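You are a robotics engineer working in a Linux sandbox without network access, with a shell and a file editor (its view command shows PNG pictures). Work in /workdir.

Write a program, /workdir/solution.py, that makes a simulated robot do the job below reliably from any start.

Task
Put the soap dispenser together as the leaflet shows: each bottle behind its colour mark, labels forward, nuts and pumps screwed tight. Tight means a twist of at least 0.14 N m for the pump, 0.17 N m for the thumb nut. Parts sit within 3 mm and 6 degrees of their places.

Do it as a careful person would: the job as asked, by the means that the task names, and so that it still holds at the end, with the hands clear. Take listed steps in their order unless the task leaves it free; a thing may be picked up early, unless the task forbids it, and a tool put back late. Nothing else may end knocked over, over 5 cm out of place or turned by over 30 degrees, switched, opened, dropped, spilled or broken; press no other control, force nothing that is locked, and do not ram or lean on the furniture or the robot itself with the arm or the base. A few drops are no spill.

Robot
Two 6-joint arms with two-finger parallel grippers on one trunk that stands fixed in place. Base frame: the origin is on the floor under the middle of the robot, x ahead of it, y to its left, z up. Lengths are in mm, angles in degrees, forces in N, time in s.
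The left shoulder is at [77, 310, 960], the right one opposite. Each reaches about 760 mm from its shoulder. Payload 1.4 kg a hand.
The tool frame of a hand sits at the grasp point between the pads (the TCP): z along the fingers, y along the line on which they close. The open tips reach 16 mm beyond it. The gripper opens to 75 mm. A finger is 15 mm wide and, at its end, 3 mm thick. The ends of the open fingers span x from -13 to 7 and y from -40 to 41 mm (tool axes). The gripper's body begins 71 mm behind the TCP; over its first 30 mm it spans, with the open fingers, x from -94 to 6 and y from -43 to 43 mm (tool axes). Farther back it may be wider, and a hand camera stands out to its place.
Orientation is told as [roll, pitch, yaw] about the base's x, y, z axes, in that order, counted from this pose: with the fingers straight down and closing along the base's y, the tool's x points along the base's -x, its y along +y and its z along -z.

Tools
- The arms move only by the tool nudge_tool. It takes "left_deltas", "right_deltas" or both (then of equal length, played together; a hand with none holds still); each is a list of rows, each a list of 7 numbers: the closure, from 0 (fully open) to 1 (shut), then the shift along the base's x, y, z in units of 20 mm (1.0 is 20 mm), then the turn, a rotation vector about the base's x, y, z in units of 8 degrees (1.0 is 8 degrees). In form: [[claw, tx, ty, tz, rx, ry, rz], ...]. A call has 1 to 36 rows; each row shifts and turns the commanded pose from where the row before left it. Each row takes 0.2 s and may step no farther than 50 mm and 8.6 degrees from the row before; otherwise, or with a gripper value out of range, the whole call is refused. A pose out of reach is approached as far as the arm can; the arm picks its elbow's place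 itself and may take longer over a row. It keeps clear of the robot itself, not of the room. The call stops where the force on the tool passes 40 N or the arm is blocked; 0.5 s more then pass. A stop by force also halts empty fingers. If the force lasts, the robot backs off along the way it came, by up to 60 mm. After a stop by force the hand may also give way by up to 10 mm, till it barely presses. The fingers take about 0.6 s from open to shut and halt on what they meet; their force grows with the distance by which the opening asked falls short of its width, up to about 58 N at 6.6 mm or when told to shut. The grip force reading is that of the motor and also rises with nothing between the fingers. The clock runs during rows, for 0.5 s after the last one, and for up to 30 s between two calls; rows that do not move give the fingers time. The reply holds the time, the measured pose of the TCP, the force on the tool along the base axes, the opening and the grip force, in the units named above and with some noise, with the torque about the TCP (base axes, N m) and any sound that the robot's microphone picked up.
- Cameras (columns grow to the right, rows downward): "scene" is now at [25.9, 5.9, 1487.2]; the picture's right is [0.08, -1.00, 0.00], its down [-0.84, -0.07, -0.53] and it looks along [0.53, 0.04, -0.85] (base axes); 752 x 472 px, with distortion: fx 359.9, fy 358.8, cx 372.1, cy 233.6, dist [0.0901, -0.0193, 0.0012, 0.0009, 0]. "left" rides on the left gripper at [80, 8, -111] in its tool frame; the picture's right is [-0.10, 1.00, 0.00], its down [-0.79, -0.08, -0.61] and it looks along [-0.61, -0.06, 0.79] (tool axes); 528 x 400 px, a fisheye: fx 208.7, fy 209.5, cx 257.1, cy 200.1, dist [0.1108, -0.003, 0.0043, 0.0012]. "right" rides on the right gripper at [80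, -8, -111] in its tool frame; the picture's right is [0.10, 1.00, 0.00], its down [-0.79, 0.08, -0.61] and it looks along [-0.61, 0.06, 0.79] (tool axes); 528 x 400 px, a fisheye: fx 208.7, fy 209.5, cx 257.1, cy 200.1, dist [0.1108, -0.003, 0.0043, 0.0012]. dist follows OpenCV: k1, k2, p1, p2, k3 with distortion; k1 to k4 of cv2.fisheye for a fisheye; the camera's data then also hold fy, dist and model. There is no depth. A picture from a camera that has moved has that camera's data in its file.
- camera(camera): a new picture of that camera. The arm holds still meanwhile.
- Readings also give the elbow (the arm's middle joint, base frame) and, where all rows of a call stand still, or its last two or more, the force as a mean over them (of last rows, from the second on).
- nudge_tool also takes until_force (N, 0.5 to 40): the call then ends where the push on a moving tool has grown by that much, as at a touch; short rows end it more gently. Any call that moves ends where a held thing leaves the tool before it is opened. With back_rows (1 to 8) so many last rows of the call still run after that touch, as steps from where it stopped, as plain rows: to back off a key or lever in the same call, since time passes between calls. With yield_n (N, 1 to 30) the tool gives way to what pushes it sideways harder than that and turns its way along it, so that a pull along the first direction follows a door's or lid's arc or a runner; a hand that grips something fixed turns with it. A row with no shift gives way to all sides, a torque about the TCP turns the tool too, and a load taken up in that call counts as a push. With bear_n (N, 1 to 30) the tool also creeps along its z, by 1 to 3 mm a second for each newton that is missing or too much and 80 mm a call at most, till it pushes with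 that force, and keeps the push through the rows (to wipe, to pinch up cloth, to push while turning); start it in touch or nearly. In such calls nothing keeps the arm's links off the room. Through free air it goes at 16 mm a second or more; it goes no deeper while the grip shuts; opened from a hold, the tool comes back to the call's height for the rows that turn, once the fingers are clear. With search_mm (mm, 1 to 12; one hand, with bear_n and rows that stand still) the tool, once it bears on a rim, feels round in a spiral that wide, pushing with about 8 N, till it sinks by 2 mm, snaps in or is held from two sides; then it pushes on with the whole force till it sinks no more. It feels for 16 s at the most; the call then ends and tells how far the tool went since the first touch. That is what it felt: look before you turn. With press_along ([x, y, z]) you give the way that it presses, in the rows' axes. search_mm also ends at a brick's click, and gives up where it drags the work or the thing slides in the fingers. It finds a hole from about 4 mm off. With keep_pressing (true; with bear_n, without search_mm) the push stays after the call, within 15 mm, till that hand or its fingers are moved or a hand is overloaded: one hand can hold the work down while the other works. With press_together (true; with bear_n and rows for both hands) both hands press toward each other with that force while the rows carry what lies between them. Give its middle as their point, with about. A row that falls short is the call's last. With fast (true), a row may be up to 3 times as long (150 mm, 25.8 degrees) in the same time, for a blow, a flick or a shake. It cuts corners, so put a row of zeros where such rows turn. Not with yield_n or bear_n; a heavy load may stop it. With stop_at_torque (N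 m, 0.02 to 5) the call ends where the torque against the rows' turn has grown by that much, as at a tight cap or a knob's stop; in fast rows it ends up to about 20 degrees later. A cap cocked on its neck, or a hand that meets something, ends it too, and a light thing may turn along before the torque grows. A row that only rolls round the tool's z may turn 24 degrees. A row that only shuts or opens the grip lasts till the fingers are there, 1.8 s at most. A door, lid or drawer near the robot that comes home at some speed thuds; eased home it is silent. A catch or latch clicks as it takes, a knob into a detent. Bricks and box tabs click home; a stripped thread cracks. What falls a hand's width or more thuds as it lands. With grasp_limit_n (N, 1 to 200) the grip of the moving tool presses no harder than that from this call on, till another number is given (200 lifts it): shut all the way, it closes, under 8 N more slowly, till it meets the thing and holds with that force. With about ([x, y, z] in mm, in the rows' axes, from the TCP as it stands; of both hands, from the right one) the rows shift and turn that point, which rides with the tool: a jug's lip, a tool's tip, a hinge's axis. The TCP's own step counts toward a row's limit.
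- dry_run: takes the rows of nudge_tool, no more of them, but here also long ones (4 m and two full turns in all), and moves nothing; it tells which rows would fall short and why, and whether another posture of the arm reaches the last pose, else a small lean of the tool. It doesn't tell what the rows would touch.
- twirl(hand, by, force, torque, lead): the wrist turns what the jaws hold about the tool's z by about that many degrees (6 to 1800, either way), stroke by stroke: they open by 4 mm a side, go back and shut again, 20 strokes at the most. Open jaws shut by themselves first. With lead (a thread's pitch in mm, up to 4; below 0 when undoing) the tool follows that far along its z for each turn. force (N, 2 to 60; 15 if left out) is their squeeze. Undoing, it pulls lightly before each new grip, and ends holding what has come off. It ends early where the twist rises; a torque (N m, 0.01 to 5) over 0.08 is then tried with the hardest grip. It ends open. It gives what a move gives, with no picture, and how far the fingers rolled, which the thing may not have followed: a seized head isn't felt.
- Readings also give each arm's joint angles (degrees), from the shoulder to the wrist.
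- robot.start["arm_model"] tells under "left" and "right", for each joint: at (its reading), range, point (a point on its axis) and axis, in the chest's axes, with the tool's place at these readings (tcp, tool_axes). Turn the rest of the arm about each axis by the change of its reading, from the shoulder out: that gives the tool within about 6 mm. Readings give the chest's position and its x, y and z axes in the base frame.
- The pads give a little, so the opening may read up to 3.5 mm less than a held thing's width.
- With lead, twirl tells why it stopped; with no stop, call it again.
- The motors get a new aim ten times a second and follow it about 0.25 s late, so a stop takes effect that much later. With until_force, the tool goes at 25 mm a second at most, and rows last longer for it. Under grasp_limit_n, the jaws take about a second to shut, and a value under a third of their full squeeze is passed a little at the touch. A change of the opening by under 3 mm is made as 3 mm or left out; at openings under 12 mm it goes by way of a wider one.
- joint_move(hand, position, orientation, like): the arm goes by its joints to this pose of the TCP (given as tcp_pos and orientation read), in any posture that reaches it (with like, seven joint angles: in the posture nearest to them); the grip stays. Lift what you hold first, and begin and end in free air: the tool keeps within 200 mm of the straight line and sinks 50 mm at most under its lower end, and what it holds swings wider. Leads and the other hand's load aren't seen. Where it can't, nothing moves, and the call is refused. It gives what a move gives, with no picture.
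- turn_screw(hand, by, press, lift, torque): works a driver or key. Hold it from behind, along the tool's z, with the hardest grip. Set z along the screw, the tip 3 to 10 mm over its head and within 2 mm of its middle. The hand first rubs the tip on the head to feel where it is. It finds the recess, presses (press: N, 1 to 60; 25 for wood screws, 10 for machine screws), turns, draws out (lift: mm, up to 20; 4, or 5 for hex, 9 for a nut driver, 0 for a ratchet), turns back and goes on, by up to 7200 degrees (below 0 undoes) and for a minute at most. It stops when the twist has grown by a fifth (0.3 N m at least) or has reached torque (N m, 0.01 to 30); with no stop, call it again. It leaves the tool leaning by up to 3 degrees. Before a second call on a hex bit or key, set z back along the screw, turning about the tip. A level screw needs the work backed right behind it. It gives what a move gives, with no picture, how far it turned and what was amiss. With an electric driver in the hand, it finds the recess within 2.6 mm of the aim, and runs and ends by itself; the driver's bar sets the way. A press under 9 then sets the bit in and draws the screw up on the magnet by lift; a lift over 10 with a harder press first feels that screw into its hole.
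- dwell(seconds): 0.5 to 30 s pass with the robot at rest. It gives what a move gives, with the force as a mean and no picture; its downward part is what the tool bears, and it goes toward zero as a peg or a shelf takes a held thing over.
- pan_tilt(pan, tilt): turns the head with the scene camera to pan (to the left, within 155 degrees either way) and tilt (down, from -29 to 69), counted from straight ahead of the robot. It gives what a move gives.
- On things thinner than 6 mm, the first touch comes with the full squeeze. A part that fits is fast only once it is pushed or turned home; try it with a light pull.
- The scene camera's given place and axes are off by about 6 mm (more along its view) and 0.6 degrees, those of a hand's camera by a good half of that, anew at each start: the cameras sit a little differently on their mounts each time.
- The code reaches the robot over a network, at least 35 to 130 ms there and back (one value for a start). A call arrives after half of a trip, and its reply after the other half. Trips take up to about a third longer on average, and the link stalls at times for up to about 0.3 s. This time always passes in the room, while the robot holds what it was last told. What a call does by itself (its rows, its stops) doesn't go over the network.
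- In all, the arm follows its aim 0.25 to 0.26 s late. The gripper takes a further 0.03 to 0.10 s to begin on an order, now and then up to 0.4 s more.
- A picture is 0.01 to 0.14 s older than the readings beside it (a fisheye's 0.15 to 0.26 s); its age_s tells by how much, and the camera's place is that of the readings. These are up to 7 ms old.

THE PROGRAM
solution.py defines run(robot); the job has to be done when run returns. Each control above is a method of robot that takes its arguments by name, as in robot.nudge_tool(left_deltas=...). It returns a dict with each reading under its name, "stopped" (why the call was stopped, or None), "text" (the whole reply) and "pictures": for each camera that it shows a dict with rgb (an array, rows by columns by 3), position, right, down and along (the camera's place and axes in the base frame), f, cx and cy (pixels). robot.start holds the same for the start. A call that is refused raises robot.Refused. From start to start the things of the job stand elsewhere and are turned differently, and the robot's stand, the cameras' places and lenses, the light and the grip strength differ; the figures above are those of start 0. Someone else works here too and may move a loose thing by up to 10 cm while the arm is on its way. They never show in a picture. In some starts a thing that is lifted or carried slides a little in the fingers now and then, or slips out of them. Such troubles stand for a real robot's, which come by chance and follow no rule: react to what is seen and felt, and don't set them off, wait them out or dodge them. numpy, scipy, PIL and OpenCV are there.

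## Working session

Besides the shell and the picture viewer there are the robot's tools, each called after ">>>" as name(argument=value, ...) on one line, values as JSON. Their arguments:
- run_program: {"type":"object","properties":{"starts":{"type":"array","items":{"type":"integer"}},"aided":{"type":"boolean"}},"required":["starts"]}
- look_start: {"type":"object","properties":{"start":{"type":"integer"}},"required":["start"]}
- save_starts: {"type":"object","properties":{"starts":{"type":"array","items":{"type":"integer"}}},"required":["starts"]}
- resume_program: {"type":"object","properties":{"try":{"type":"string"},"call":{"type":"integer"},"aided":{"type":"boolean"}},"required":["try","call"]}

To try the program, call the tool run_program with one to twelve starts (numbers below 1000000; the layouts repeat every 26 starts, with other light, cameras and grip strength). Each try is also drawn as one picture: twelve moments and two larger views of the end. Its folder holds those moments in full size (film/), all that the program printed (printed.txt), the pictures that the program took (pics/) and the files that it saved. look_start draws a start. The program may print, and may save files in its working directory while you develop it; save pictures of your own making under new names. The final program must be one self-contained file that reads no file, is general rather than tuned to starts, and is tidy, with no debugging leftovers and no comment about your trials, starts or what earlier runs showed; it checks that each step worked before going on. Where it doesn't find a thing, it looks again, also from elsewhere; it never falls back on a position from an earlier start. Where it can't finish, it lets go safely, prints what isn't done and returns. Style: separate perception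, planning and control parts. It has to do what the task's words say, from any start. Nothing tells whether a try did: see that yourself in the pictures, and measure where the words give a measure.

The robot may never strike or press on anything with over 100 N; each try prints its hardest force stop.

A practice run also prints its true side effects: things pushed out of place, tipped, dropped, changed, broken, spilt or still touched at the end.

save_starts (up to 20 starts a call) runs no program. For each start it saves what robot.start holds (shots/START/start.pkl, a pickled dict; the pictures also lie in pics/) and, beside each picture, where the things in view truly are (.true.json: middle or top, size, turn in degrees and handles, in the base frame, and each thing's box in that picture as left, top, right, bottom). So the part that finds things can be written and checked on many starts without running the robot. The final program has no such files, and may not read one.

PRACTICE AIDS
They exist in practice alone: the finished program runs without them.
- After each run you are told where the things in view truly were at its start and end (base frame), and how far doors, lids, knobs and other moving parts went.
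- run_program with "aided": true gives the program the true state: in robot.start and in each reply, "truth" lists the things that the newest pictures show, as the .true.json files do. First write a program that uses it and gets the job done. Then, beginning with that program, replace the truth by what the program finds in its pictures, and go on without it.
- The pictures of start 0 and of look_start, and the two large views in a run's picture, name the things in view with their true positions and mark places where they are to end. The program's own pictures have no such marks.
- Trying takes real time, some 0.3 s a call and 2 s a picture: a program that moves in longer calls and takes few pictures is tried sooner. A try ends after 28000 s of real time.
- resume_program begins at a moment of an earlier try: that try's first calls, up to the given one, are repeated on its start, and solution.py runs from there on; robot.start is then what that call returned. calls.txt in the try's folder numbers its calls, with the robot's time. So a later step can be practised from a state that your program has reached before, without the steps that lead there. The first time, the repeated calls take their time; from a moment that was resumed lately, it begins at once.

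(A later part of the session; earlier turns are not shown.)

```bash
cd /workdir; cat src/m3_vision.py src/m4_world.py
```

```text
# ==================================================================================================
# Perception: pictures
# ==================================================================================================

GAMMA = 2.2
CLEAR_EDGE = 0.035        # the contrast at which an edge counts by half
PAINTS = {                # ranges of log brightness against the picture's median, log red / green, log blue / green
    "orange": ((-9, 0.55, -9), (9, 9, -0.9)), "green": ((-9, -9, -9), (9, -0.4, -0.4)),
    "white": ((-0.6, -0.15, -0.5), (9, 0.32, 0.12)), "grey": ((-1.2, -0.25, -0.26), (9, 0.25, 0.28)),
    "brass": ((-1.5, -0.15, -9), (9, 0.95, -0.52)), "black": ((-99, -9, -9), (-0.8, 9, 9))}
Outline = namedtuple("Outline", "points pixels normals weights share")


def picture_pose(picture):
    u, _, v = np.linalg.svd(np.array([picture["right"], picture["down"], picture["along"]], float).T)
    return frame(u @ v, picture["position"])


def colour_cast(tones):
    """The tint of light and camera, taken from the least warm surfaces in a picture."""
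    tints = tones[tones[:, 0] > -1.5][::7, 1:]
    order = np.argsort(tints[:, 0] - tints[:, 1])
    return np.median(tints[order[len(order) // 20:len(order) // 4]], 0)


class View:
    """One picture with its lens, its edges and the pose that its camera is believed to have."""

    def __init__(self, picture, camera):
        self.camera, self.pose = camera, picture_pose(picture)
        self.focal = np.array([picture["f"], picture["fy"]])
        self.centre = np.array([picture["cx"], picture["cy"]])
        self.lens, self.fisheye = [float(k) for k in picture["dist"]], picture["model"] == "fisheye"
        self.light = cv2.GaussianBlur((picture["rgb"].astype(np.float32) / 255) ** GAMMA, (0, 0), 0.6)
        self.valid = np.zeros(self.light.shape[:2], np.uint8)
        self.valid[3:-3, 3:-3] = 1
        if self.fisheye:
            rows, columns = np.indices(self.valid.shape)
            self.valid[np.hypot(columns - self.centre[0], rows - self.centre[1]) > 1.25 * self.focal[0]] = 0
        self.free = self.valid.copy()
        red, green, blue = cv2.split(self.light)
        grey = (red + green + blue) / 3
        self.middle = np.median(grey[self.valid > 0])
        self.gain = 1 / GAMMA / self.middle / (cv2.GaussianBlur(grey, (0, 0), 1) / self.middle + 0.08) ** 0.77
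        channels = np.dstack([grey, 1.2 * (red - blue), 1.6 * green - 0.8 * (red + blue)])
        self.slopes = [cv2.Sobel(channels, cv2.CV_32F, *way, ksize=3) / 8 for way in ((1, 0), (0, 1))]
        red, green, blue = cv2.split(self.light + 0.01 * self.middle)
        self.tones = np.log(np.dstack([grey / self.middle + 0.01, red / green, blue / green]))
        self.tones[..., 1:] -= colour_cast(self.tones[self.valid > 0])
        self._edge_maps = {}

    def cover(self, fingers):
        """Blind the view where the gripper is; the fingers' corners are given in the base frame."""
        hand = np.zeros_like(self.free)
        for corners in fingers:
            corners = np.insert(corners, 4, 1.6 * corners[4] - 0.6 * corners[5], 0)
            shares = np.linspace(0, 1, 4)[None, :, None]
            rim = corners[:, None] * (1 - shares) + np.roll(corners, -1, 0)[:, None] * shares
            cv2.fillPoly(hand, [np.rint(self.project(rim.reshape(-1, 3))).astype(np.int32)], 1)
        hand[int(min(self.project(corners[3])[1] for corners in fingers)) - 2:] = 1
        self.free = self.valid & (1 - cv2.dilate(hand, np.ones((7, 7), np.uint8)))

    def through_lens(self, points):
        """Pixels of points in the camera's own frame."""
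        x, y, z = points[..., 0], points[..., 1], points[..., 2]
        k = self.lens
        if self.fisheye:
            off = np.sqrt(x * x + y * y) + 1e-9
            angle = np.arctan2(off, z)
            s = angle * angle
            scale = angle * (1 + s * (k[0] + s * (k[1] + s * (k[2] + s * k[3])))) / off
            x, y = x * scale, y * scale
        else:
            x, y = x / np.maximum(z, 1e-3), y / np.maximum(z, 1e-3)
            s = np.minimum(x * x + y * y, 4)
            scale = 1 + s * (k[0] + s * (k[1] + s * k[4]))
            x, y = (x * scale + 2 * k[2] * x * y + k[3] * (s + 2 * x * x),
                    y * scale + 2 * k[3] * x * y + k[2] * (s + 2 * y * y))
        return np.stack([x, y], -1) * self.focal + self.centre

    def project(self, points):
        return self.through_lens((points - self.pose[:3, 3]) @ self.pose[:3, :3])

    def pixel_size(self, point):
        return length(point - self.pose[:3, 3]) / self.focal[0]

    def index(self, pixels):
        rows, columns = self.valid.shape
        return (np.clip(pixels[..., 1] + 0.5, 0, rows - 1).astype(int),
                np.clip(pixels[..., 0] + 0.5, 0, columns - 1).astype(int))

    @staticmethod
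    def sample(image, pixels, order=cv2.INTER_LINEAR):
        return cv2.remap(image, pixels.astype(np.float32), None, order)

    def paint_share(self, paint, points):
        """The share of these points (the last but one index) that show a paint; unseen ones count by half."""
        at, (low, high) = self.index(self.project(points)), PAINTS[paint]
        return np.where(self.free[at], ((self.tones[at] > low) & (self.tones[at] < high)).all(-1), 0.5).mean(-1)

    def unhidden(self, points, others):
        shown = np.ones(len(points), bool)
        for shape, pose in others:
            into = inverse(pose)
            shown &= ~shape.hides(carry(into, self.pose[:3, 3]), carry(into, points))
        return shown

    def outline(self, shape, pose, others=(), region=None):
        """A part's visible edge samples (points in its own frame), with the share of it in sight."""
        local, tangents, weights = shape.edges(carry(inverse(pose), self.pose[:3, 3]))
        points = carry(pose, local)
        pixels = self.project(points)
        along = (self.project(points + 0.1 * tangents @ pose[:3, :3].T) - pixels) / 0.1
        stretch = length(along) + 1e-12
        keep = stretch * self.pixel_size(points) > 0.25
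        weights = weights * np.minimum(1, stretch * shape.spacing / 2.5)
        whole = weights[keep].sum() + 1e-9
        keep &= (self.free if region is None else region)[self.index(pixels)] > 0
        keep &= (points - self.pose[:3, 3]) @ self.pose[:3, 2] > 0
        keep[keep] = self.unhidden(points[keep], others)
        normals = along[:, ::-1] * (-1, 1) / stretch[:, None]
        return Outline(local[keep], pixels[keep], normals[keep], weights[keep], weights[keep].sum() / whole)

    def edges_near(self, outline, reach, region):
        """For each sample, the offsets and strengths of the four best edges across it."""
        steps = np.arange(-reach - 1, reach + 1.01, 0.5)
        normals = outline.normals[:, None]
        tangents = normals[..., ::-1] * (1, -1)
        pixels = outline.pixels[:, None] + steps[:, None] * normals
        gx, gy = (sum(self.sample(slope, pixels + aside * tangents, cv2.INTER_CUBIC) for aside in (-1, 0, 1)) / 3
                  for slope in self.slopes)
        across = length(gx * normals[..., :1] + gy * normals[..., 1:])
        along = length(gx * tangents[..., :1] + gy * tangents[..., 1:])[:, 1:-1]
        before, here, after, pixels = across[:, :-2], across[:, 1:-1], across[:, 2:], pixels[:, 1:-1]
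        peak = (here > before) & (here >= after) & (region[self.index(pixels)] > 0)
        offsets = steps[1:-1] + peak * 0.25 * (before - after) / np.minimum(before - 2 * here + after, -1e-9)
        contrast = np.maximum(here - 1.2 * along, 0) * self.sample(self.gain, pixels)
        strengths = peak * contrast ** 2 / (contrast ** 2 + CLEAR_EDGE ** 2)
        best = np.argsort(-strengths, 1)[:, :4]
        return np.take_along_axis(offsets, best, 1), np.take_along_axis(strengths, best, 1)

    def edge_maps(self, spread):
        """For twelve directions, how much an edge within so many pixels stands out from the clutter."""
        if spread not in self._edge_maps:
            maps, (gx, gy) = [], self.slopes
            disc = cv2.getStructuringElement(cv2.MORPH_ELLIPSE, (2 * spread + 1,) * 2)
            for angle in np.arange(12) * np.pi / 12:
                c, s = np.float32(np.cos(angle)), np.float32(np.sin(angle))
                contrast = np.maximum(length(gx * c + gy * s) - 2 * length(gy * c - gx * s), 0) * self.gain
                strength = contrast ** 2 / (contrast ** 2 + CLEAR_EDGE ** 2) * self.free
                strength = cv2.GaussianBlur(cv2.dilate(strength, disc), (0, 0), 0.5 + 0.4 * spread)
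                maps.append((strength - 0.6 * cv2.blur(strength, (6 * spread + 9,) * 2)) * self.free)
            self._edge_maps[spread] = np.array(maps)
        return self._edge_maps[spread]

    def edge_score(self, pixels, normals, weights, spread):
        """How well each of many placings (the first index of pixels) of an outline meets edges."""
        directions = np.rint(np.arctan2(normals[:, 1], normals[:, 0]) / np.pi * 12).astype(int) % 12
        return self.edge_maps(spread)[(directions, *self.index(pixels))] @ weights / weights.sum()

    def pixel_slopes(self, points, normals):
        """Pixels moved along each normal for a millimetre along each base axis."""
        ahead, behind = (self.project(points[:, None] + step * AXES) for step in (0.05, -0.05))
        return ((ahead - behind) * normals[:, None]).sum(2) / 0.1

    def aimed(self, points, normals, weights, span):
        """The camera pose, within so many degrees of the believed one, that best puts points on edges."""
        local = carry(inverse(self.pose), points)
        ahead = local.mean(0) / length(local.mean(0))
        right = np.cross(AXES[1], ahead) / length(np.cross(AXES[1], ahead))
        steps = np.arange(-np.ceil(span / 0.7), span / 0.7 + 1) * 0.7
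        swings = np.array([rotation(a * right + b * np.cross(ahead, right)) for a in steps for b in steps])
        trials = []
        for closer in (-12, 0, 12) if span > 4 else (0,):
            for roll in (-5, -2.5, 0, 2.5, 5) if span > 4 else (0,):
                turns = swings @ rotation(roll * ahead)
                scores = self.edge_score(self.through_lens((local - closer * ahead) @ turns), normals, weights, 2)
                trials.append((scores.max(), frame(turns[scores.argmax()], closer * ahead)))
        return self.pose @ max(trials, key=lambda trial: trial[0])[1]


# ==================================================================================================
# Perception: where everything is
# ==================================================================================================

# Means and spreads of an arm's errors. Five rows go by joint: offset, sag per N m, backlash, scale
# error per 50 degrees, and a rest that changes with posture. The last is the pose of its mounting.
ARM_MEANS = np.array([[0, 0, 0, 0, 0, 0], [0, 0.1, -0.05, 0.3, 0.5, -1.0],
                      [-0.16, -0.07, -0.04, -0.07, -0.15, -0.21], [0, -0.3, 0, 0, 0, -0.07],
                      [0, 0, 0, 0, 0, 0], [0, -1.5, -1.5, 0, -1.0, 0]])
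ARM_SPREADS = np.array([[1.0, 1.2, 1.5, 2.0, 2.0, 2.0], [0, 0.15, 0.25, 0.6, 1.2, 0.6],
                        [0.04, 0.04, 0.04, 0.04, 0.04, 0.05], [0.15, 0.5, 0.3, 0.5, 0.6, 0.1],
                        [0.07, 0.07, 0.09, 0.12, 0.14, 0.14], [9, 3, 3, 0.25, 0.3, 0.3]])
MID_POSTURE = np.array([0, 15, 100, 55, 0, 0])
HAND_CAMERA_SPREAD = (3.5, 2.5, 3.5, 0.35, 0.35, 0.35)
SCENE_CAMERA_SPREAD = (6, 6, 10, 0.6, 0.6, 0.6)
DOUBTFUL = 0.3            # an outline that meets edges less than this is left out of a fit

Node = namedtuple("Node", "parent home slots")
Match = namedtuple("Match", "quality share weakest")


def spread_on_plane(shift, yaw):
    return np.array([shift, shift, 0, 0, 0, yaw], float)


def turn_columns(points, axes):
    """The twists (about the base origin) of one degree round each of these axes."""
    return np.vstack([np.cross(points, axes).T * DEGREE, axes.T])


def offset_frame(home, offset):
    return frame(rotation(offset[3:]) @ home[:3, :3], home[:3, 3] + offset[:3])


class World:
    """A tree of frames whose errors share one Kalman filter.

    The roots are the base (None) and the two tools ("left", "right"). A part hangs on the base,
    on the holder once it is fitted, or on a tool while it is held.
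    """

    def __init__(self, start):
        self.state, self.covariance = np.zeros(0), np.zeros((0, 0))
        self.nodes, self.shapes = {}, {}
        self.arm_slots, self.joints, self.play, self.openings = {}, {}, {}, {}
        for hand in SIDE:
            self.arm_slots[hand] = self._allot(36)
            self._reset(self.arm_slots[hand], ARM_MEANS.ravel(), ARM_SPREADS.ravel())
            tool = read_pose(start, hand)
            self.joints[hand], self.play[hand] = joints_at(hand, tool), np.zeros(6)
            self.openings[hand] = start[hand + "_gripper_width"]
            mount = inverse(tool) @ picture_pose(start["pictures"][hand])
            self.put(hand + " camera", mount, HAND_CAMERA_SPREAD, hand)
            self.put(hand + " fingers", frame(), np.zeros(6), hand)

    def copy(self):
        other = copy.copy(self)
        other.__dict__ = {name: value.copy() for name, value in self.__dict__.items()}
        return other

    def _allot(self, count):
        self.state, self.covariance = np.pad(self.state, (0, count)), np.pad(self.covariance, (0, count))
        return np.arange(len(self.state) - count, len(self.state))

    def _reset(self, slots, values, spreads):
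        self.state[slots] = values
        self.covariance[slots] = self.covariance[:, slots] = 0
        self.covariance[slots, slots] = np.square(spreads)

    # ---- frames

    def put(self, name, pose, spread, parent=None, shape=None):
        """Believe anew that a thing has this pose in its parent's frame."""
        slots = self.nodes[name].slots if name in self.nodes else self._allot(6)
        self.nodes[name] = Node(parent, pose, slots)
        self._reset(slots, 0, spread)
        if shape is not None:
            self.shapes[name] = shape

    def loosen(self, name, spread):
        self.displace(name, 0, np.diag(spread))

    def displace(self, name, offset, doubts):
        """Believe that a thing has moved by this offset, give or take any mix of these further offsets."""
        slots = self.nodes[name].slots
        self.state[slots] += offset
        self.covariance[np.ix_(slots, slots)] += doubts.T @ doubts

    def forget(self, name):
        self.shapes.pop(name, None)

    def parent(self, name):
        return self.nodes[name].parent

    def held(self, hand):
        return next((name for name in self.shapes if self.parent(name) == hand), None)

    def pose(self, name, within=None):
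        if within is not None:
            return inverse(self.pose(within)) @ self.pose(name)
        if name is None:
            return frame()
        if name in SIDE:
            return self.true_links(name, self.joints[name], self.play[name])[-1] @ TOOL
        node = self.nodes[name]
        return self.pose(node.parent) @ offset_frame(node.home, self.state[node.slots])

    def jacobian(self, name):
        """The twist of a frame, about the base origin, for a unit of each state."""
        if name is None:
            return np.zeros((6, len(self.state)))
        if name in SIDE:
            J, slots = self.jacobian(None), self.arm_slots[name]
            joints, play = self.joints[name], self.play[name]
            columns = turn_columns(*joint_axes(self.true_links(name, joints, play)))
            J[:, slots[:30]] = np.hstack([columns * row for row in self._factors(name, joints, play)])
            J[:, slots[30:]] = np.hstack([np.eye(6, 3), turn_columns(shoulder(name), AXES)])
            return J
        node = self.nodes[name]
        J, axes = self.jacobian(node.parent), self.pose(node.parent)[:3, :3]
        J[:3, node.slots[:3]] = axes
        J[:, node.slots[3:]] = turn_columns(self.pose(name)[:3, 3], axes.T)
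        return J

    def relative_jacobian(self, name, other, point):
        J = self.jacobian(name) - self.jacobian(other)
        J[:3] += np.cross(J[3:].T, point).T * DEGREE
        return J

    def doubt(self, name, other):
        """Standard deviations of one frame's pose against another's, along and about the base axes."""
        J = self.relative_jacobian(name, other, self.pose(name)[:3, 3])
        return np.sqrt(np.maximum(np.diag(J @ self.covariance @ J.T), 0))

    # ---- arms

    @staticmethod
    def _factors(hand, joints, play):
        return np.array([np.ones(6), weight_torques(link_frames(hand, joints)), play,
                         (joints - MID_POSTURE) / 50, np.ones(6)])

    def _joint_errors(self, hand, joints, play):
        return (self.state[self.arm_slots[hand][:30]].reshape(5, 6) * self._factors(hand, joints, play)).sum(0)

    def _mounting(self, hand):
        home = moved(*shoulder(hand))
        return offset_frame(home, self.state[self.arm_slots[hand][30:]]) @ inverse(home)

    def true_links(self, hand, joints, play):
        mounting = self._mounting(hand)
        return [mounting @ T for T in link_frames(hand, joints + self._joint_errors(hand, joints, play))]

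    def motor_joints(self, hand, pose, play=np.zeros(6)):
        """The joint readings at which the tool truly has this pose."""
        joints = true = joints_at(hand, inverse(self._mounting(hand)) @ pose)
        for _ in range(3):
            joints = true - self._joint_errors(hand, joints, play)
        return joints

    def arm_moved(self, hand, joints, play, opening):
        travel = length(joints - self.joints[hand]) + 2 * length(play - self.play[hand])
        kept, slots = np.exp(-travel / 40), self.arm_slots[hand][24:30]
        self.state[slots] *= kept
        self.covariance[slots] *= kept
        self.covariance[:, slots] *= kept
        self.covariance[slots, slots] += (1 - kept ** 2) * ARM_SPREADS[4] ** 2
        self.joints[hand], self.play[hand], self.openings[hand] = joints, play, opening

    # ---- pictures

    def doubt_camera(self, camera):
        """Allow for a camera aiming somewhat off where it is believed to."""
        hand = self.parent(camera)
        slots = self.arm_slots[hand][24:30] if hand else self.nodes[camera].slots[3:]
        self.covariance[slots, slots] += 0.5 ** 2

    def view(self, picture, camera):
        view = View(picture, camera + " camera")
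        if camera not in SIDE and (view.camera not in self.nodes
                                   or abs(self.nodes[view.camera].home - view.pose)[:3, :3].max() > 0.01):
            self.put(view.camera, view.pose, SCENE_CAMERA_SPREAD)
        view.pose = self.pose(view.camera)
        if camera in SIDE:
            self._fit(view, {camera + " fingers": finger_shape(camera, self.openings[camera])}, region=view.valid)
            view.cover([carry(self.pose(camera), corners) for corners in finger_corners(camera, self.openings[camera])])
        return view

    def solids(self, *without):
        return [(shape, self.pose(name)) for name, shape in self.shapes.items() if name not in without]

    def observe(self, view, without=()):
        """Learn from a picture. Returns how well each thing in it matched, and how much of it showed."""
        view.pose = self.pose(view.camera)
        shapes = {name: shape for name, shape in self.shapes.items()
                  if name not in without and view.outline(shape, self.pose(name)).weights.sum() > 4}
        return self._fit(view, shapes, guess=self._first_guess(view, shapes))

    def adjust(self, view, name):
        """Fit one thing, which is nearly where it is believed to be."""
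        return self._fit(view, {name: self.shapes[name]}).get(name, Match(0.0, 0.0, 0.0))

    def _first_guess(self, view, shapes):
        """Where the camera's aim is too uncertain for a local fit, search for it."""
        names = [name for name in shapes if self.parent(name) not in SIDE]
        if not names:
            return None
        span = min(self.doubt(name, view.camera)[:3].max() / view.pixel_size(self.pose(name)[:3, 3])
                   for name in names) / view.focal[0] / DEGREE * 3
        outlines = [view.outline(shapes[name], self.pose(name), self.solids(name)) for name in names]
        points = np.vstack([carry(self.pose(name), o.points) for name, o in zip(names, outlines)])
        if span < 1.2 or len(points) < 40:
            return None
        some = slice(None, None, 1 + len(points) // 400)
        aimed = view.aimed(points[some], np.vstack([o.normals for o in outlines])[some],
                           np.concatenate([o.weights for o in outlines])[some], min(span, 9))
        change, middle = view.pose @ inverse(aimed), points.mean(0)
        J = np.mean([self.relative_jacobian(name, view.camera, middle) for name in names], 0)
        spread = J @ self.covariance @ J.T + np.diag([1, 1, 1, 1.5, 1.5, 1.5]) ** 2
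        twist = np.r_[carry(change, middle) - middle, turn_vector(change)]
        return self.state + self.covariance @ J.T @ np.linalg.solve(spread, twist)

    def _fit(self, view, shapes, guess=None, region=None):
        """An iterated Kalman update on the outlines' distances from edges, from coarse to fine."""
        region = view.free if region is None else region
        prior, covariance, matches = self.state, self.covariance, {}
        self.state = prior if guess is None else guess
        for blur in (4, 2.5, 1.5, 1, 0.7):
            view.pose = self.pose(view.camera)
            outlines = {name: view.outline(shape, self.pose(name), self.solids(name) if name in self.shapes else (),
                                           region) for name, shape in shapes.items()}
            outlines = {name: o for name, o in outlines.items() if len(o.points) > 5}
            edges = {name: view.edges_near(o, int(np.ceil(2.5 * blur)), region) for name, o in outlines.items()}
            for _ in range(3 if outlines else 0):
                view.pose = self.pose(view.camera)
                size = 6 * len(outlines)
                J, information, pull = np.zeros((size, len(prior))), np.zeros((size, size)), np.zeros(size)
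                for i, (name, outline) in enumerate(outlines.items()):
                    at, pose = slice(6 * i, 6 * i + 6), self.pose(name)
                    J[at] = self.relative_jacobian(name, view.camera, pose[:3, 3])
                    information[at, at], pull[at], matches[name] = edge_evidence(view, pose, outline, *edges[name], blur)
                gain = self.covariance @ J.T @ np.linalg.inv(np.eye(size) + information @ J @ self.covariance @ J.T)
                self.state = prior + gain @ (pull + information @ J @ (self.state - prior))
                covariance = self.covariance - gain @ information @ J @ self.covariance
        self.covariance = (covariance + covariance.T) / 2
        view.pose = self.pose(view.camera)
        return matches


def edge_evidence(view, pose, outline, offsets, strengths, blur):
    """What the edges near an outline say of a part's twist: information, pull, and the match's quality."""
    points = carry(pose, outline.points)
    offsets = offsets - ((view.project(points) - outline.pixels) * outline.normals).sum(1)[:, None]
    votes = strengths * np.exp(-0.5 * (offsets / blur) ** 2)
    total = votes.sum(1)
    weights = outline.weights * total / (total + 0.15)
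    quality = weights.sum() / outline.weights.sum()
    met, whole = (outline.normals.T * w @ outline.normals + 0.01 * np.eye(2) for w in (weights, outline.weights))
    match = Match(quality, outline.share, np.linalg.eigvals(np.linalg.solve(whole, met)).real.min())
    weights = weights / (1 + blur ** 2) * (quality > DOUBTFUL)
    slopes = view.pixel_slopes(points, outline.normals)
    rows = np.hstack([slopes, np.cross(points - pose[:3, 3], slopes) * DEGREE])
    information = rows.T @ (rows * weights[:, None])
    pull = 1.3 * rows.T @ (weights * (votes * offsets).sum(1) / (total + 1e-9))
    # The model's own errors do not average out over the samples: they set a floor, most of all in depth.
    middle = points.mean(0)
    sight, size = middle - view.pose[:3, 3], length(points - middle).mean() + 2
    floor = 0.2 * view.pixel_size(middle)
    noise = np.diag([floor] * 3 + [floor / size / DEGREE] * 3) ** 2
    noise[:3, :3] += np.outer(sight, sight) * (0.8 * floor / size) ** 2
    damping = np.linalg.inv(np.eye(6) + information @ noise)
    return damping @ information, damping @ pull, match
```

```bash
cd /workdir; cat src/m5_finder.py src/m6_plan.py
```

```text
# ==================================================================================================
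# Perception: finding things and reading labels
# ==================================================================================================

FOUND = 0.5               # the least rating at which a thing counts as found
GONE, CONFIRMED = 0.32, 0.47      # the likeness below which a thing has gone, and above which it is surely there
WORK_AREA = ((180, -460), (660, 680))
LABEL_LINES = grid(np.linspace(-13, 13, 14), [-BOTTLE_HALF], [51.0, 57.7, 64.5])   # above, on and below the bold text
Sighting = namedtuple("Sighting", "rating pose")


def scan(view, shape, poses, shifts, spread=2, painted=True):
    """Try an outline at each pose with each shift. Returns each pose's best sighting, the best first."""
    sightings, everywhere = [], np.ones_like(view.free)
    for pose in poses:
        tried, paint = shifts, 0
        if painted:
            paint = view.paint_share(shape.paint, carry(pose, shape.patches) + shifts[:, None])
            tried, paint = shifts[paint > 0.55], paint[paint > 0.55]
        outline = view.outline(shape, pose, region=everywhere) if len(tried) else None
        if outline and len(outline.points) > 5:
            some = slice(None, None, 1 + len(outline.points) // 130)
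            pixels = view.project(carry(pose, outline.points[some]) + tried[:, None])
            scores = view.edge_score(pixels, outline.normals[some], outline.weights[some], spread) + 0.2 * paint
            sightings.append(Sighting(scores.max(), moved(*tried[scores.argmax()]) @ pose))
    return sorted(sightings, key=lambda sighting: -sighting.rating)


def alike(shape, a, b, shift, turn):
    return length(a[:3, 3] - b[:3, 3]) < shift and abs(wrap(heading(a) - heading(b), shape.period)) < turn


def ground(world, point):
    """The height of the board or the table under a point."""
    for name in world.shapes:
        if name.endswith("board") and (abs(carry(inverse(world.pose(name)), point)[:2]) - BOARD[:2]).max() < 8:
            return TABLE + BOARD[2]
    return TABLE


def upright_sightings(world, view, shape, area, height):
    """Search an area (its two corners) for an upright thing. Without a height, it stands on the ground."""
    low, high = np.array(area, float)
    step, size = 3 * view.pixel_size(np.r_[(low + high) / 2, TABLE + 40]), length(shape.rows[:, :2]).max()
    counts = np.ceil((high - low) / min(14 * step, 2 * size)).astype(int)
    half = (high - low) / counts / 2
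    tiles = grid(*(np.linspace(a + h, b - h, count) for a, b, h, count in zip(low, high, half, counts)))
    shifts = grid(*(np.linspace(-h, h, 2 + int(2 * h / step)) for h in half), [0])
    yaw_step = min(15.0, 1.7 * step / size / DEGREE)
    yaws = np.linspace(0, shape.period, int(np.ceil(shape.period / yaw_step)), endpoint=False)
    poses = [upright(x, y, height or ground(world, (x, y, TABLE)), yaw) for x, y in tiles for yaw in yaws]
    sightings = scan(view, shape, poses, shifts)
    if height:
        return sightings
    return [Sighting(rating, grounded(world, view, pose)) for rating, pose in sightings[:200]]


def grounded(world, view, pose):
    """A pose slid along its line of sight to the height of the ground."""
    ray = pose[:3, 3] - view.pose[:3, 3]
    return moved(*ray * (ground(world, pose[:3, 3]) - pose[2, 3]) / ray[2]) @ pose


def is_vacant(world, name, pose):
    """Whether no other thing of some height is known to stand where this pose would put a thing."""
    if name.endswith("board"):
        others = [other for other in world.shapes if other.endswith("board") and other != name]
        return all(length(world.pose(other)[:2, 3] - pose[:2, 3]) > 2 * BOARD[0] for other in others)
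    patches = carry(pose, world.shapes[name].patches)
    return all(shape.gap(carry(inverse(other), patches)).mean() > 2 for shape, other in world.solids(name))


def find(world, view, name, shape, area, heights, refuted):
    """Look for a thing in an area of a picture, and believe the best sighting. Returns whether there was one.

    The first height is the likeliest. Poses at which a closer look did not show it come last.
    """
    view.pose = world.pose(view.camera)
    searched = world.copy()
    searched.shapes[name] = shape
    poses = []
    for rank, height in enumerate(heights):
        distinct = []
        for _, pose in upright_sightings(world, view, shape, area, height):
            if not any(alike(shape, pose, other, 14, 25) for other in distinct) and is_vacant(searched, name, pose):
                distinct.append(pose)
                if len(distinct) == 6:
                    break
        poses += [(0.8 ** rank, pose) for pose in distinct]
    best = Sighting(0.0, None)
    for odds, pose in poses:
        trial = world.copy()
        trial.put(name, pose, spread_on_plane(8, 6 if shape.period > 1 else 0), None, shape)
        quality, share, _ = trial.adjust(view, name)
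        paint = view.paint_share(shape.paint, carry(trial.pose(name), shape.patches))
        rating = quality * min(1.0, 0.4 + share) * min(1.0, 0.3 + paint)
        if rating > FOUND:
            rating *= odds * 0.5 ** any(alike(shape, trial.pose(name), other, 12, 15) for other in refuted)
            best = max(best, Sighting(rating, trial.pose(name)), key=lambda sighting: sighting.rating)
    if best.pose is not None:
        world.put(name, best.pose, spread_on_plane(10, 6 if shape.period > 1 else 0), None, shape)
        world.adjust(view, name)
    view.pose = world.pose(view.camera)
    return best.pose is not None


def likeness(world, view, name, match):
    """How much a picture looks like a thing where that is believed to be, by its outline and its paint."""
    shape = world.shapes[name]
    paint = view.paint_share(shape.paint, carry(world.pose(name), shape.patches))
    return (match.quality + match.weakest) / 2 + 0.1 * (paint - 0.5)


def follow_slide(world, view, name):
    """Allow for a held part having slid down or swung between the pads, if that fits clearly better."""
    hand, shape = world.parent(name), world.shapes[name]
    down = -world.pose(hand)[2, :3] * (1, 0, 1)
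    lever = world.pose(name, hand)[:3, 3] - (0, 0, 9)
    ways = np.array([[*down / max(length(down), 0.1), 0, 0, 0], [*np.cross(AXES[1], lever) * DEGREE, *AXES[1]]])

    def supposing(amounts, spread):
        trial = world.copy()
        trial.displace(name, np.dot(amounts, ways), spread * ways)
        return trial

    def glance(amounts):
        outline = view.outline(shape, supposing(amounts, 0).pose(name))
        return view.edge_score(outline.pixels, outline.normals, outline.weights, 1) if len(outline.points) else 0

    def rating(amounts, spread):
        trial = supposing(amounts, spread)
        match = trial.adjust(view, name)
        rated = likeness(trial, view, name, match) * match.share ** 0.3 - 0.002 * length(np.array(amounts))
        view.pose = world.pose(view.camera)
        return rated

    guesses = sorted(grid([0, 3, 6, 9, 12], np.arange(-12, 13, 4)), key=glance)[-4:]
    best, amounts = max((rating(amounts, 2.5), tuple(amounts)) for amounts in [(0, 0), *guesses])
    if best > rating((0, 0), 0.5) + 0.015:
        world.displace(name, np.dot(amounts, ways), 2.5 * ways)
    else:
        world.displace(name, 0, 0.5 * ways)


def label_pixels(view, side, others):
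    """Where a bottle's side would show its text, and at how many pixels a millimetre (0 if it is hidden)."""
    points = carry(side, LABEL_LINES)
    pixels = view.project(points)
    if (carry(inverse(side), view.pose[:3, 3])[1] > -BOTTLE_HALF - 10 or not view.free[view.index(pixels)].all()
            or not view.unhidden(points, others).all()):
        return None, 0.0
    pixels = pixels.reshape(-1, 3, 2)
    along, across = pixels[-1, 1] - pixels[0, 1], pixels[7, 2] - pixels[7, 0]
    return pixels, abs(np.linalg.det([along, across])) / max(length(along), 12) / 13.5


def label_evidence(world, view, name):
    """For each of a bottle's four sides, the log odds that this picture shows the label there."""
    evidence = np.zeros(4)
    for k in range(4):
        pixels, sharpness = label_pixels(view, world.pose(name) @ turned(z=90 * k), world.solids(name))
        if sharpness > 0.2:
            tones = view.sample(view.tones[..., 0], pixels)
            contrast = np.sort((tones[:, 0] + tones[:, 2]) / 2 - tones[:, 1])[3:-3].mean()
            evidence[k] = np.clip((contrast - min(0.25, 0.65 * (sharpness - 0.1))) / 0.03, -5, 5)
    return evidence


def label_odds(evidence):
    odds = np.exp(evidence - evidence.max())
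    return odds / odds.sum()


class Watch:
    """Takes the pictures, and keeps the world and what is known of the labels up to date."""

    def __init__(self, robot, world):
        self.robot, self.world = robot, world
        self.labels = {name: np.zeros(4) for name in MARKS}
        self.refuted, self.suspects = {name: [] for name in THINGS}, set()
        self.blanks = {hand: world.copy().view(robot.start["pictures"][hand], hand) for hand in SIDE}

    def picture(self, camera):
        return self.world.view(self.robot.camera(camera=camera)["pictures"][camera], camera)

    def imagine(self, hand, tool):
        """The view that a hand's camera would have from a tool pose."""
        view = copy.copy(self.blanks[hand])
        view.pose = tool @ self.world.pose(hand + " camera", hand)
        return view

    def learn(self, view):
        """Learn from a picture. Returns the things that it confirms, and those that have gone from their places."""
        world = self.world
        before = world.state.copy(), world.covariance.copy()
        matches = world.observe(view)
        standing = [match for name, match in matches.items() if world.parent(name) not in SIDE and match.share > 0.15]
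        if standing and np.mean([match.quality for match in standing]) < 0.55:
            world.state, world.covariance = before
            world.doubt_camera(view.camera)
            matches = world.observe(view)
        likenesses = {name: likeness(world, view, name, match) for name, match in matches.items()}
        gone = [name for name in matches if matches[name].share > 0.3 and likenesses[name] < GONE]
        if gone:
            world.state, world.covariance = before
            world.observe(view, gone)
        confirmed = [name for name in matches if matches[name].share > 0.15 and likenesses[name] > CONFIRMED]
        for name in MARKS.keys() & confirmed:
            weight = 0.5 if view.camera == "scene camera" else 1.0
            self.labels[name] = np.clip(self.labels[name] + weight * label_evidence(world, view, name), -8, 8)
        return confirmed, gone

    def see(self, hand, *expected):
        """Look with a hand's camera. The expected things must not have gone. Returns the things confirmed."""
        view, held = self.picture(hand), self.world.held(hand)
        if held:
            follow_slide(self.world, view, held)
        confirmed, gone = self.learn(view)
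        for name in expected:
            if name in gone:
                if self.world.parent(name) is None:
                    self.suspects.add(name)
                    self.refuted[name].append(self.world.pose(name))
                raise Trouble(f"the {name} is not where it was")
        return confirmed

    def search(self, view, name, area=WORK_AREA):
        """Find a thing anew."""
        world, (shape, heights) = self.world, THINGS[name]
        if not find(world, view, name, shape, area, heights, self.refuted[name]):
            return False
        if name in MARKS:
            self.labels[name] = np.zeros(4)
        if name in PUMPS and "pump board" in world.shapes:
            pose = upright(*world.pose(name)[:3, 3], heading(world.pose("pump board")))
            world.put(name, pose, spread_on_plane(6, 3))
            world.adjust(view, name)
        return True

    def survey(self):
        """Check everything with the head camera, and search for the things that are not where they were."""
        world, view = self.world, self.picture("scene")
        gone = self.suspects.union(self.learn(view)[1])
        for name in gone:
            if world.parent(name) not in gone:
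                world.forget(name)
        self.suspects.clear()
        for name in THINGS:
            if name not in world.shapes:
                self.search(view, name)
        self.learn(view)


# ==================================================================================================
# Planning: grasps, routes, views and the holder's place
# ==================================================================================================

FINGER_SECTIONS = ((16, -6, 2.5), (6, -14, 4), (-4, -23, 5.5), (-14, -32, 7), (-28, -44, 13),
                   (-44, -60, 20), (-62, -78, 25))        # z, least x and thickness of a finger
GOOD_CLEARANCE = 25.0
CRUISE = 910.0            # at this height an empty hand passes over any part, wherever that has got to
FULL_OPENING = 75.0

# How a kind of part is handled. A grip is a point and a yaw in the part's frame, and a lean to the
# side. The pads bear so far beyond the TCP. The hand lines up so far above the grip, lifts the part
# by so much, and opens so wide to take it and to let it go.
Kind = namedtuple("Kind", "grips tilts pad width force above lift opening")
KINDS = {
    "holder": Kind([((0, ROW - 27, 30), yaw, 0) for yaw in (0, 180)]
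                   + [((x, ROW, 30), yaw, 0) for x in (-PITCH / 2, PITCH / 2) for yaw in (90, 270)],
                   range(0, 31, 10), 8, 5.0, 200, 20, 22, 23),
    "bottle": Kind([((0, 0, 105), yaw, 0) for yaw in range(0, 360, 15)], range(0, 41, 8), 6, 21.6, 30, 28, 35, 40),
    "plate": Kind([((0, 0, 2), yaw, 0) for yaw in (0, 180)], range(0, 41, 5), 11, 42.0, 40, 16, 40, 55),
    "nut": Kind([((0, 0, 11.5), yaw, 0) for yaw in range(0, 360, 30)], range(0, 41, 10), 9, 24.0, 40, 18, 40, 42),
    "pump": Kind([((0, 0, 13), yaw, 0) for yaw in (90, 270, 75, 105, 255, 285)], range(10, 46, 5),
                 10, 29.6, 35, 25, 72, 46),
    "pan": Kind([((0, 0, 12.5), yaw, side) for side in (0, -16, 16) for yaw in (0, 180)], range(-10, 31, 10),
                12, 40.0, 25, 22, 40, 48)}

# A screwed part's pitch, and its height in the holder when tight. It is turned by a grip so far up,
# in steps no larger than the chunk near the end. For the way back the open hand rises by so much.
Thread = namedtuple("Thread", "pitch seat grip pad tilts chunk rise")
THREADS = {"nut": Thread(1.0, POST_TOP + PLATE[2], 11.5, 9, (0, 10, 20), 18, 0),
           "pump": Thread(3.3, 109.7, 15, 12, (10, 15, 20), 13, 38)}

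Way = namedtuple("Way", "seat poses cost")    # where a part is to end, and the poses that lead there
Plan = namedtuple("Plan", "hand grasp square way")    # the tool in the part's frame before and after the grip shuts
Strokes = namedtuple("Strokes", "hand tilt first last")


def kind_of(name):
    return KINDS[name.split()[-1]]


def hand_points(opening):
    """Points on the fingers, the gripper's body and the camera, in the tool frame."""
    fingers = [(x, side * (opening / 2 + out), z) for z, least, thick in FINGER_SECTIONS for side in (-1, 1)
               for x in np.linspace(least, 8, 2 + (8 - least) // 14)
               for out in (0, np.interp(x, (least, -6), (min(thick, 3 - z / 6), thick)) if least < -6 else thick)]
    return np.vstack([fingers, grid(np.linspace(-94, 6, 9), np.linspace(-45, 45, 7), [-71, -86, -101, -140]),
                      grid([30, 45, 60, 75, 90, 104], [-28, -14, 0, 14, 28], [-92, -135])])


def part_points(shape):
    return shape.rows[::1 + len(shape.rows) // 80, :3]


def clearance(points, solids):
    """The least distance of these points from the table and the things on it."""
    least = points[:, 2].min() - TABLE
    for shape, pose in solids:
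        local = carry(inverse(pose), points)
        low, high = shape.rows[:, :3].min(0) - GOOD_CLEARANCE, shape.rows[:, :3].max(0) + GOOD_CLEARANCE
        local = local[((local > low) & (local < high)).all(1)]
        if len(local):
            least = min(least, shape.gap(local).min())
    return least


def comfort(world, hand, tools, points, solids):
    """How well an arm can take these tool poses: 0 at best, minus infinity if out of reach or blocked."""
    room = 15.0
    for tool in tools:
        room = min(room, joint_room(world.motor_joints(hand, tool)))
        if room < 2:
            return -np.inf
    at_tips = points[:, 2] > -20
    body, tips = (clearance(np.vstack([carry(tool, some) for tool in tools]), solids)
                  for some in (points[~at_tips], points[at_tips]))
    if body < 1 or tips < -6:
        return -np.inf
    return room - 15 + min(body - 15, 0) + min(tips - 3, 0)


def grasp_pose(point, yaw, tilt, pad):
    """The tool pose that has its pads, so far beyond the TCP, on this point.

    The fingers close along y turned by the yaw. They tilt about that line, so the pads stay upright.
    """
    return upright(*point, yaw) @ turned(y=-tilt) @ DOWN @ moved(z=-pad)


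def choose_grasp(world, name, ways):
    """The hand, the grasp and the way that suit both the place where a part is and where it is to go."""
    kind, pose, solids, others = kind_of(name), world.pose(name), world.solids(), world.solids(name)
    points = hand_points(kind.opening)
    ways = [way for way in ways if name == "holder"
            or clearance(carry(way.poses[0], part_points(world.shapes[name])), others) > 6]
    takes = []
    for hand in SIDE:
        for point, yaw, side in kind.grips:
            for tilt in kind.tilts:
                square = grasp_pose(point, yaw, tilt, kind.pad)
                grasp = about(point, turned(x=side)) @ square
                tools = [moved(z=z) @ pose @ grasp for z in (max(kind.lift, kind.above + 15), 0)]
                rating = comfort(world, hand, tools, points, solids) - 0.15 * abs(tilt) - abs(side)
                takes.append((rating, hand, grasp, square))
    best, plan = -np.inf, None
    for rating, hand, grasp, square in sorted(takes, key=lambda take: -take[0]):
        for way in ways:
            if rating - way.cost > best + 1:
                total = rating - way.cost + comfort(world, hand, [T @ square for T in way.poses], points, others)
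                if total > best:
                    best, plan = total, Plan(hand, grasp, square, way)
    if plan is None:
        raise Trouble(f"no hand can take the {name} to its place")
    return plan


def choose_strokes(world, name):
    """The hand, tilt and range of yaws that give the longest strokes round a screwed part."""
    thread, others = THREADS[name.split()[-1]], world.solids(name)
    middle, points = world.pose(name)[:3, 3], hand_points(kind_of(name).opening)
    heights = (middle[2] + thread.grip + max(thread.rise, 20), TABLE + thread.seat + thread.grip)
    best, strokes = 0.0, None
    for hand in SIDE:
        for tilt in thread.tilts:
            run = []
            for yaw in bearing(hand, middle) + np.arange(-130, 131, 5):
                tools = [grasp_pose((*middle[:2], z), yaw, tilt, thread.pad) for z in heights]
                run = run + [yaw] if comfort(world, hand, tools, points, others) > -22 else []
                if run and run[-1] - run[0] - 1.5 * tilt > best:
                    best, strokes = run[-1] - run[0] - 1.5 * tilt, Strokes(hand, tilt, run[-1], run[0])
    if strokes is None:
        raise Trouble(f"no hand can turn the {name}")
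    return strokes


def to_polar(hand, pose):
    """A tool pose as radius, bearing and height about the shoulder, and yaw against that bearing, pitch and roll."""
    (roll, pitch, yaw), way = orientation(pose), bearing(hand, pose[:3, 3])
    return np.array([length(pose[:2, 3] - shoulder(hand)[:2]), way, pose[2, 3], wrap(yaw - way), pitch, roll])


def from_polar(hand, polar):
    radius, way, z, yaw, pitch, roll = polar
    return (upright(*shoulder(hand)[:2], z, way) @ upright(radius, 0, 0, yaw)
            @ turned(y=pitch) @ turned(x=roll) @ DOWN)


def polar_line(a, b, step):
    span = max(length(np.r_[b[0] - a[0], (b[1] - a[1]) * 7, b[2] - a[2]]), 4 * abs(b[3:] - a[3:]).max())
    return [a + (b - a) * share for share in eased(1 + int(span / step))]


def parking_pose(hand):
    return from_polar(hand, (290, 62 * SIDE[hand], 985, 0, -12, 0))


def plan_route(world, hand, goal):
    """Tool poses, one for each row, that lead up from where the hand is, across, and down to the goal."""
    held, points = world.held(hand), hand_points(world.openings[hand])
    if held:
        points = np.vstack([points, carry(world.pose(held, hand), part_points(world.shapes[held]))])
    solids = world.solids(held)
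    ends = [to_polar(hand, world.pose(hand)), to_polar(hand, goal)]
    needed = min(1.5, joint_room(world.joints[hand]) - 1)

    def reachable(polar):
        return joint_room(world.motor_joints(hand, from_polar(hand, polar))) > needed

    def raised(polar, z):
        while polar[2] + 1 < z and reachable(polar + min(10, z - polar[2]) * np.eye(6)[2]):
            polar = polar + min(10, z - polar[2]) * np.eye(6)[2]
        return polar

    def rate(stops):
        line = stops[:1] + [polar for a, b in zip(stops, stops[1:]) for polar in polar_line(a, b, 14)]
        if not all(map(reachable, line[1:-1])):
            return -np.inf
        return clearance(np.vstack([carry(from_polar(hand, polar), points) for polar in line]), solids)

    lowest = max(ends[0][2], ends[1][2])
    levels = [(z, raised(ends[0], z), raised(ends[1], z)) for z in lowest + np.arange(0, max(20, 1030 - lowest), 20)]
    enough = min(GOOD_CLEARANCE, *(rate([end]) for end in levels[-1][1:])) - 2
    if length(goal[:2, 3] - world.pose(hand)[:2, 3]) > 50:
        levels.sort(key=lambda level: max(0, CRUISE - level[0]))

    def choices():
        for _, a, b in levels:
            yield [a, b]
        chance = np.random.default_rng(0)
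        for _ in range(600):
            z, a, b = levels[chance.integers(len(levels))]
            middle = a + (b - a) * chance.uniform(0, 1, 6)
            middle += chance.uniform((-110, -15, 0, 0, -15, -15), (30, 15, 0, 0, 15, 15))
            middle[2] = z
            yield [a, middle, b]

    best, stops = -np.inf, None
    for count, choice in enumerate(choices()):
        rating = rate(choice)
        if rating > best + 1:
            best, stops = rating, choice
        if best > max(enough - count / 25, min(3, enough)):
            break
    if best < min(3, enough):
        raise Trouble(f"there is no clear way for the {hand} arm")
    stops = [ends[0], *stops, ends[1]]
    return [from_polar(hand, polar) for a, b in zip(stops, stops[1:]) if abs(a - b).max() > 0.01
            for polar in polar_line(a, b, 22)]


def viewing_pose(hand, point, tilt, spin):
    """A tool pose at this point, with the fingers tilted away from the shoulder and spun about their length."""
    return upright(*point, bearing(hand, point)) @ turned(y=-tilt) @ turned(z=spin) @ DOWN


def choose_view(watch, hand, place, worth):
    """The tool pose near a place whose view is worth most. It stays on the near side of the farthest part."""
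    world = watch.world
    farthest = max(pose[0, 3] for _, pose in world.solids())
    points = grid(place[0] + np.arange(-160, 81, 60), place[1] + np.arange(-140, 141, 70), [880, 940])
    tools = [viewing_pose(hand, point, tilt, spin) for point in points[points[:, 0] < farthest]
             for tilt in (0, 20) for spin in (0, -50, 50, -100, 100)]
    tools = [tool for tool in tools if joint_room(joints_at(hand, tool)) > 10]
    worths = np.array([worth(watch.imagine(hand, tool)) for tool in tools])
    for i in np.argsort(-worths, kind="stable"):
        if worths[i] > 0 and clearance(carry(tools[i], hand_points(FULL_OPENING)), world.solids()) > 22:
            return tools[i]
    return None


def spots(places, points):
    """Where points of the holder would lie for each of many places (x, y, yaw)."""
    cos, sin = np.cos(places[:, 2:] * DEGREE), np.sin(places[:, 2:] * DEGREE)
    x, y = np.transpose(points)
    return np.stack([places[:, :1] + cos * x - sin * y, places[:, 1:2] + sin * x + cos * y], -1)


def reach_margin(places):
    """By how much each place of the holder is within reach of both arms.

    The left arm has to turn upright over the necks and studs. The right arm has to reach them with
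    its hand tilted, and it holds the plate best where that points at its shoulder.
    """
    row = spots(places, grid([-POST, -PITCH, 0, PITCH, POST], [ROW]))
    rays = row - shoulder("right")[:2]
    left, right = length(row - shoulder("left")[:2]), length(rays)
    askew = abs(wrap(np.arctan2(rays[:, 2, 1], rays[:, 2, 0]) / DEGREE - places[:, 2], 180))
    return np.min([560 - right[:, 1:4].max(1), 590 - right.max(1), 595 - askew - right[:, 2],
                   450 - left[:, 1:4].max(1), 490 - left.max(1), left.min(1) - 220], 0)


def choose_holder_place(world):
    """The nearest pose of the holder that both arms reach well, on the free table between the boards."""
    pose = world.pose("holder")
    here = np.array([*pose[:2, 3], heading(pose)])
    rim = np.vstack([grid(np.linspace(-1, 1, 9), [-1, 1]), grid([-1, 1], [-0.5, 0, 0.5])]) * BASE[:2]
    others = [name for name in world.shapes if name != "holder" and world.parent(name) is None]

    def gaps(places):
        points = np.pad(spots(places, rim).reshape(-1, 2), ((0, 0), (0, 1)))
        each = [world.shapes[name].gap(carry(inverse(world.pose(name)), points) * (1, 1, 0) + (0, 0, 4))
                for name in others]
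        return np.min(each, 0).reshape(len(places), -1).min(1)

    corners = [carry(world.pose(name), grid([-1, 1], [-1, 1], [0]) * BOARD)[:, :2] for name in others
               if name.endswith("board")]
    hull = cv2.convexHull(np.vstack(corners + [spots(here[None], rim)[0]]).astype(np.float32))[:, 0]
    sides = np.roll(hull, -1, 0) - hull
    inward = sides[:, ::-1] * (-1, 1) / length(sides)[:, None]
    places = here + grid(np.arange(-200, 101, 10), np.arange(-140, 141, 10), np.arange(-90, 91, 6))
    effort = length(places[:, :2] - here[:2]) + 2 * abs(places[:, 2] - here[2])
    ratings = np.minimum(reach_margin(places), 15) - 0.03 * effort
    ratings[(spots(places, rim) @ inward.T - (hull * inward).sum(1)).min((1, 2)) < -15] = -np.inf
    tight = min(8, gaps(here[None])[0] - 2)
    for some in np.array_split(places[np.argsort(-ratings)[:np.isfinite(ratings).sum()]], 200):
        free = gaps(some) > 12
        for share in (0.2, 0.4, 0.6, 0.8):
            free &= gaps(here + (some - here) * share) > tight
        if free.any():
            x, y, yaw = some[free.argmax()]
            return upright(x, y, TABLE, yaw)
    return pose
```

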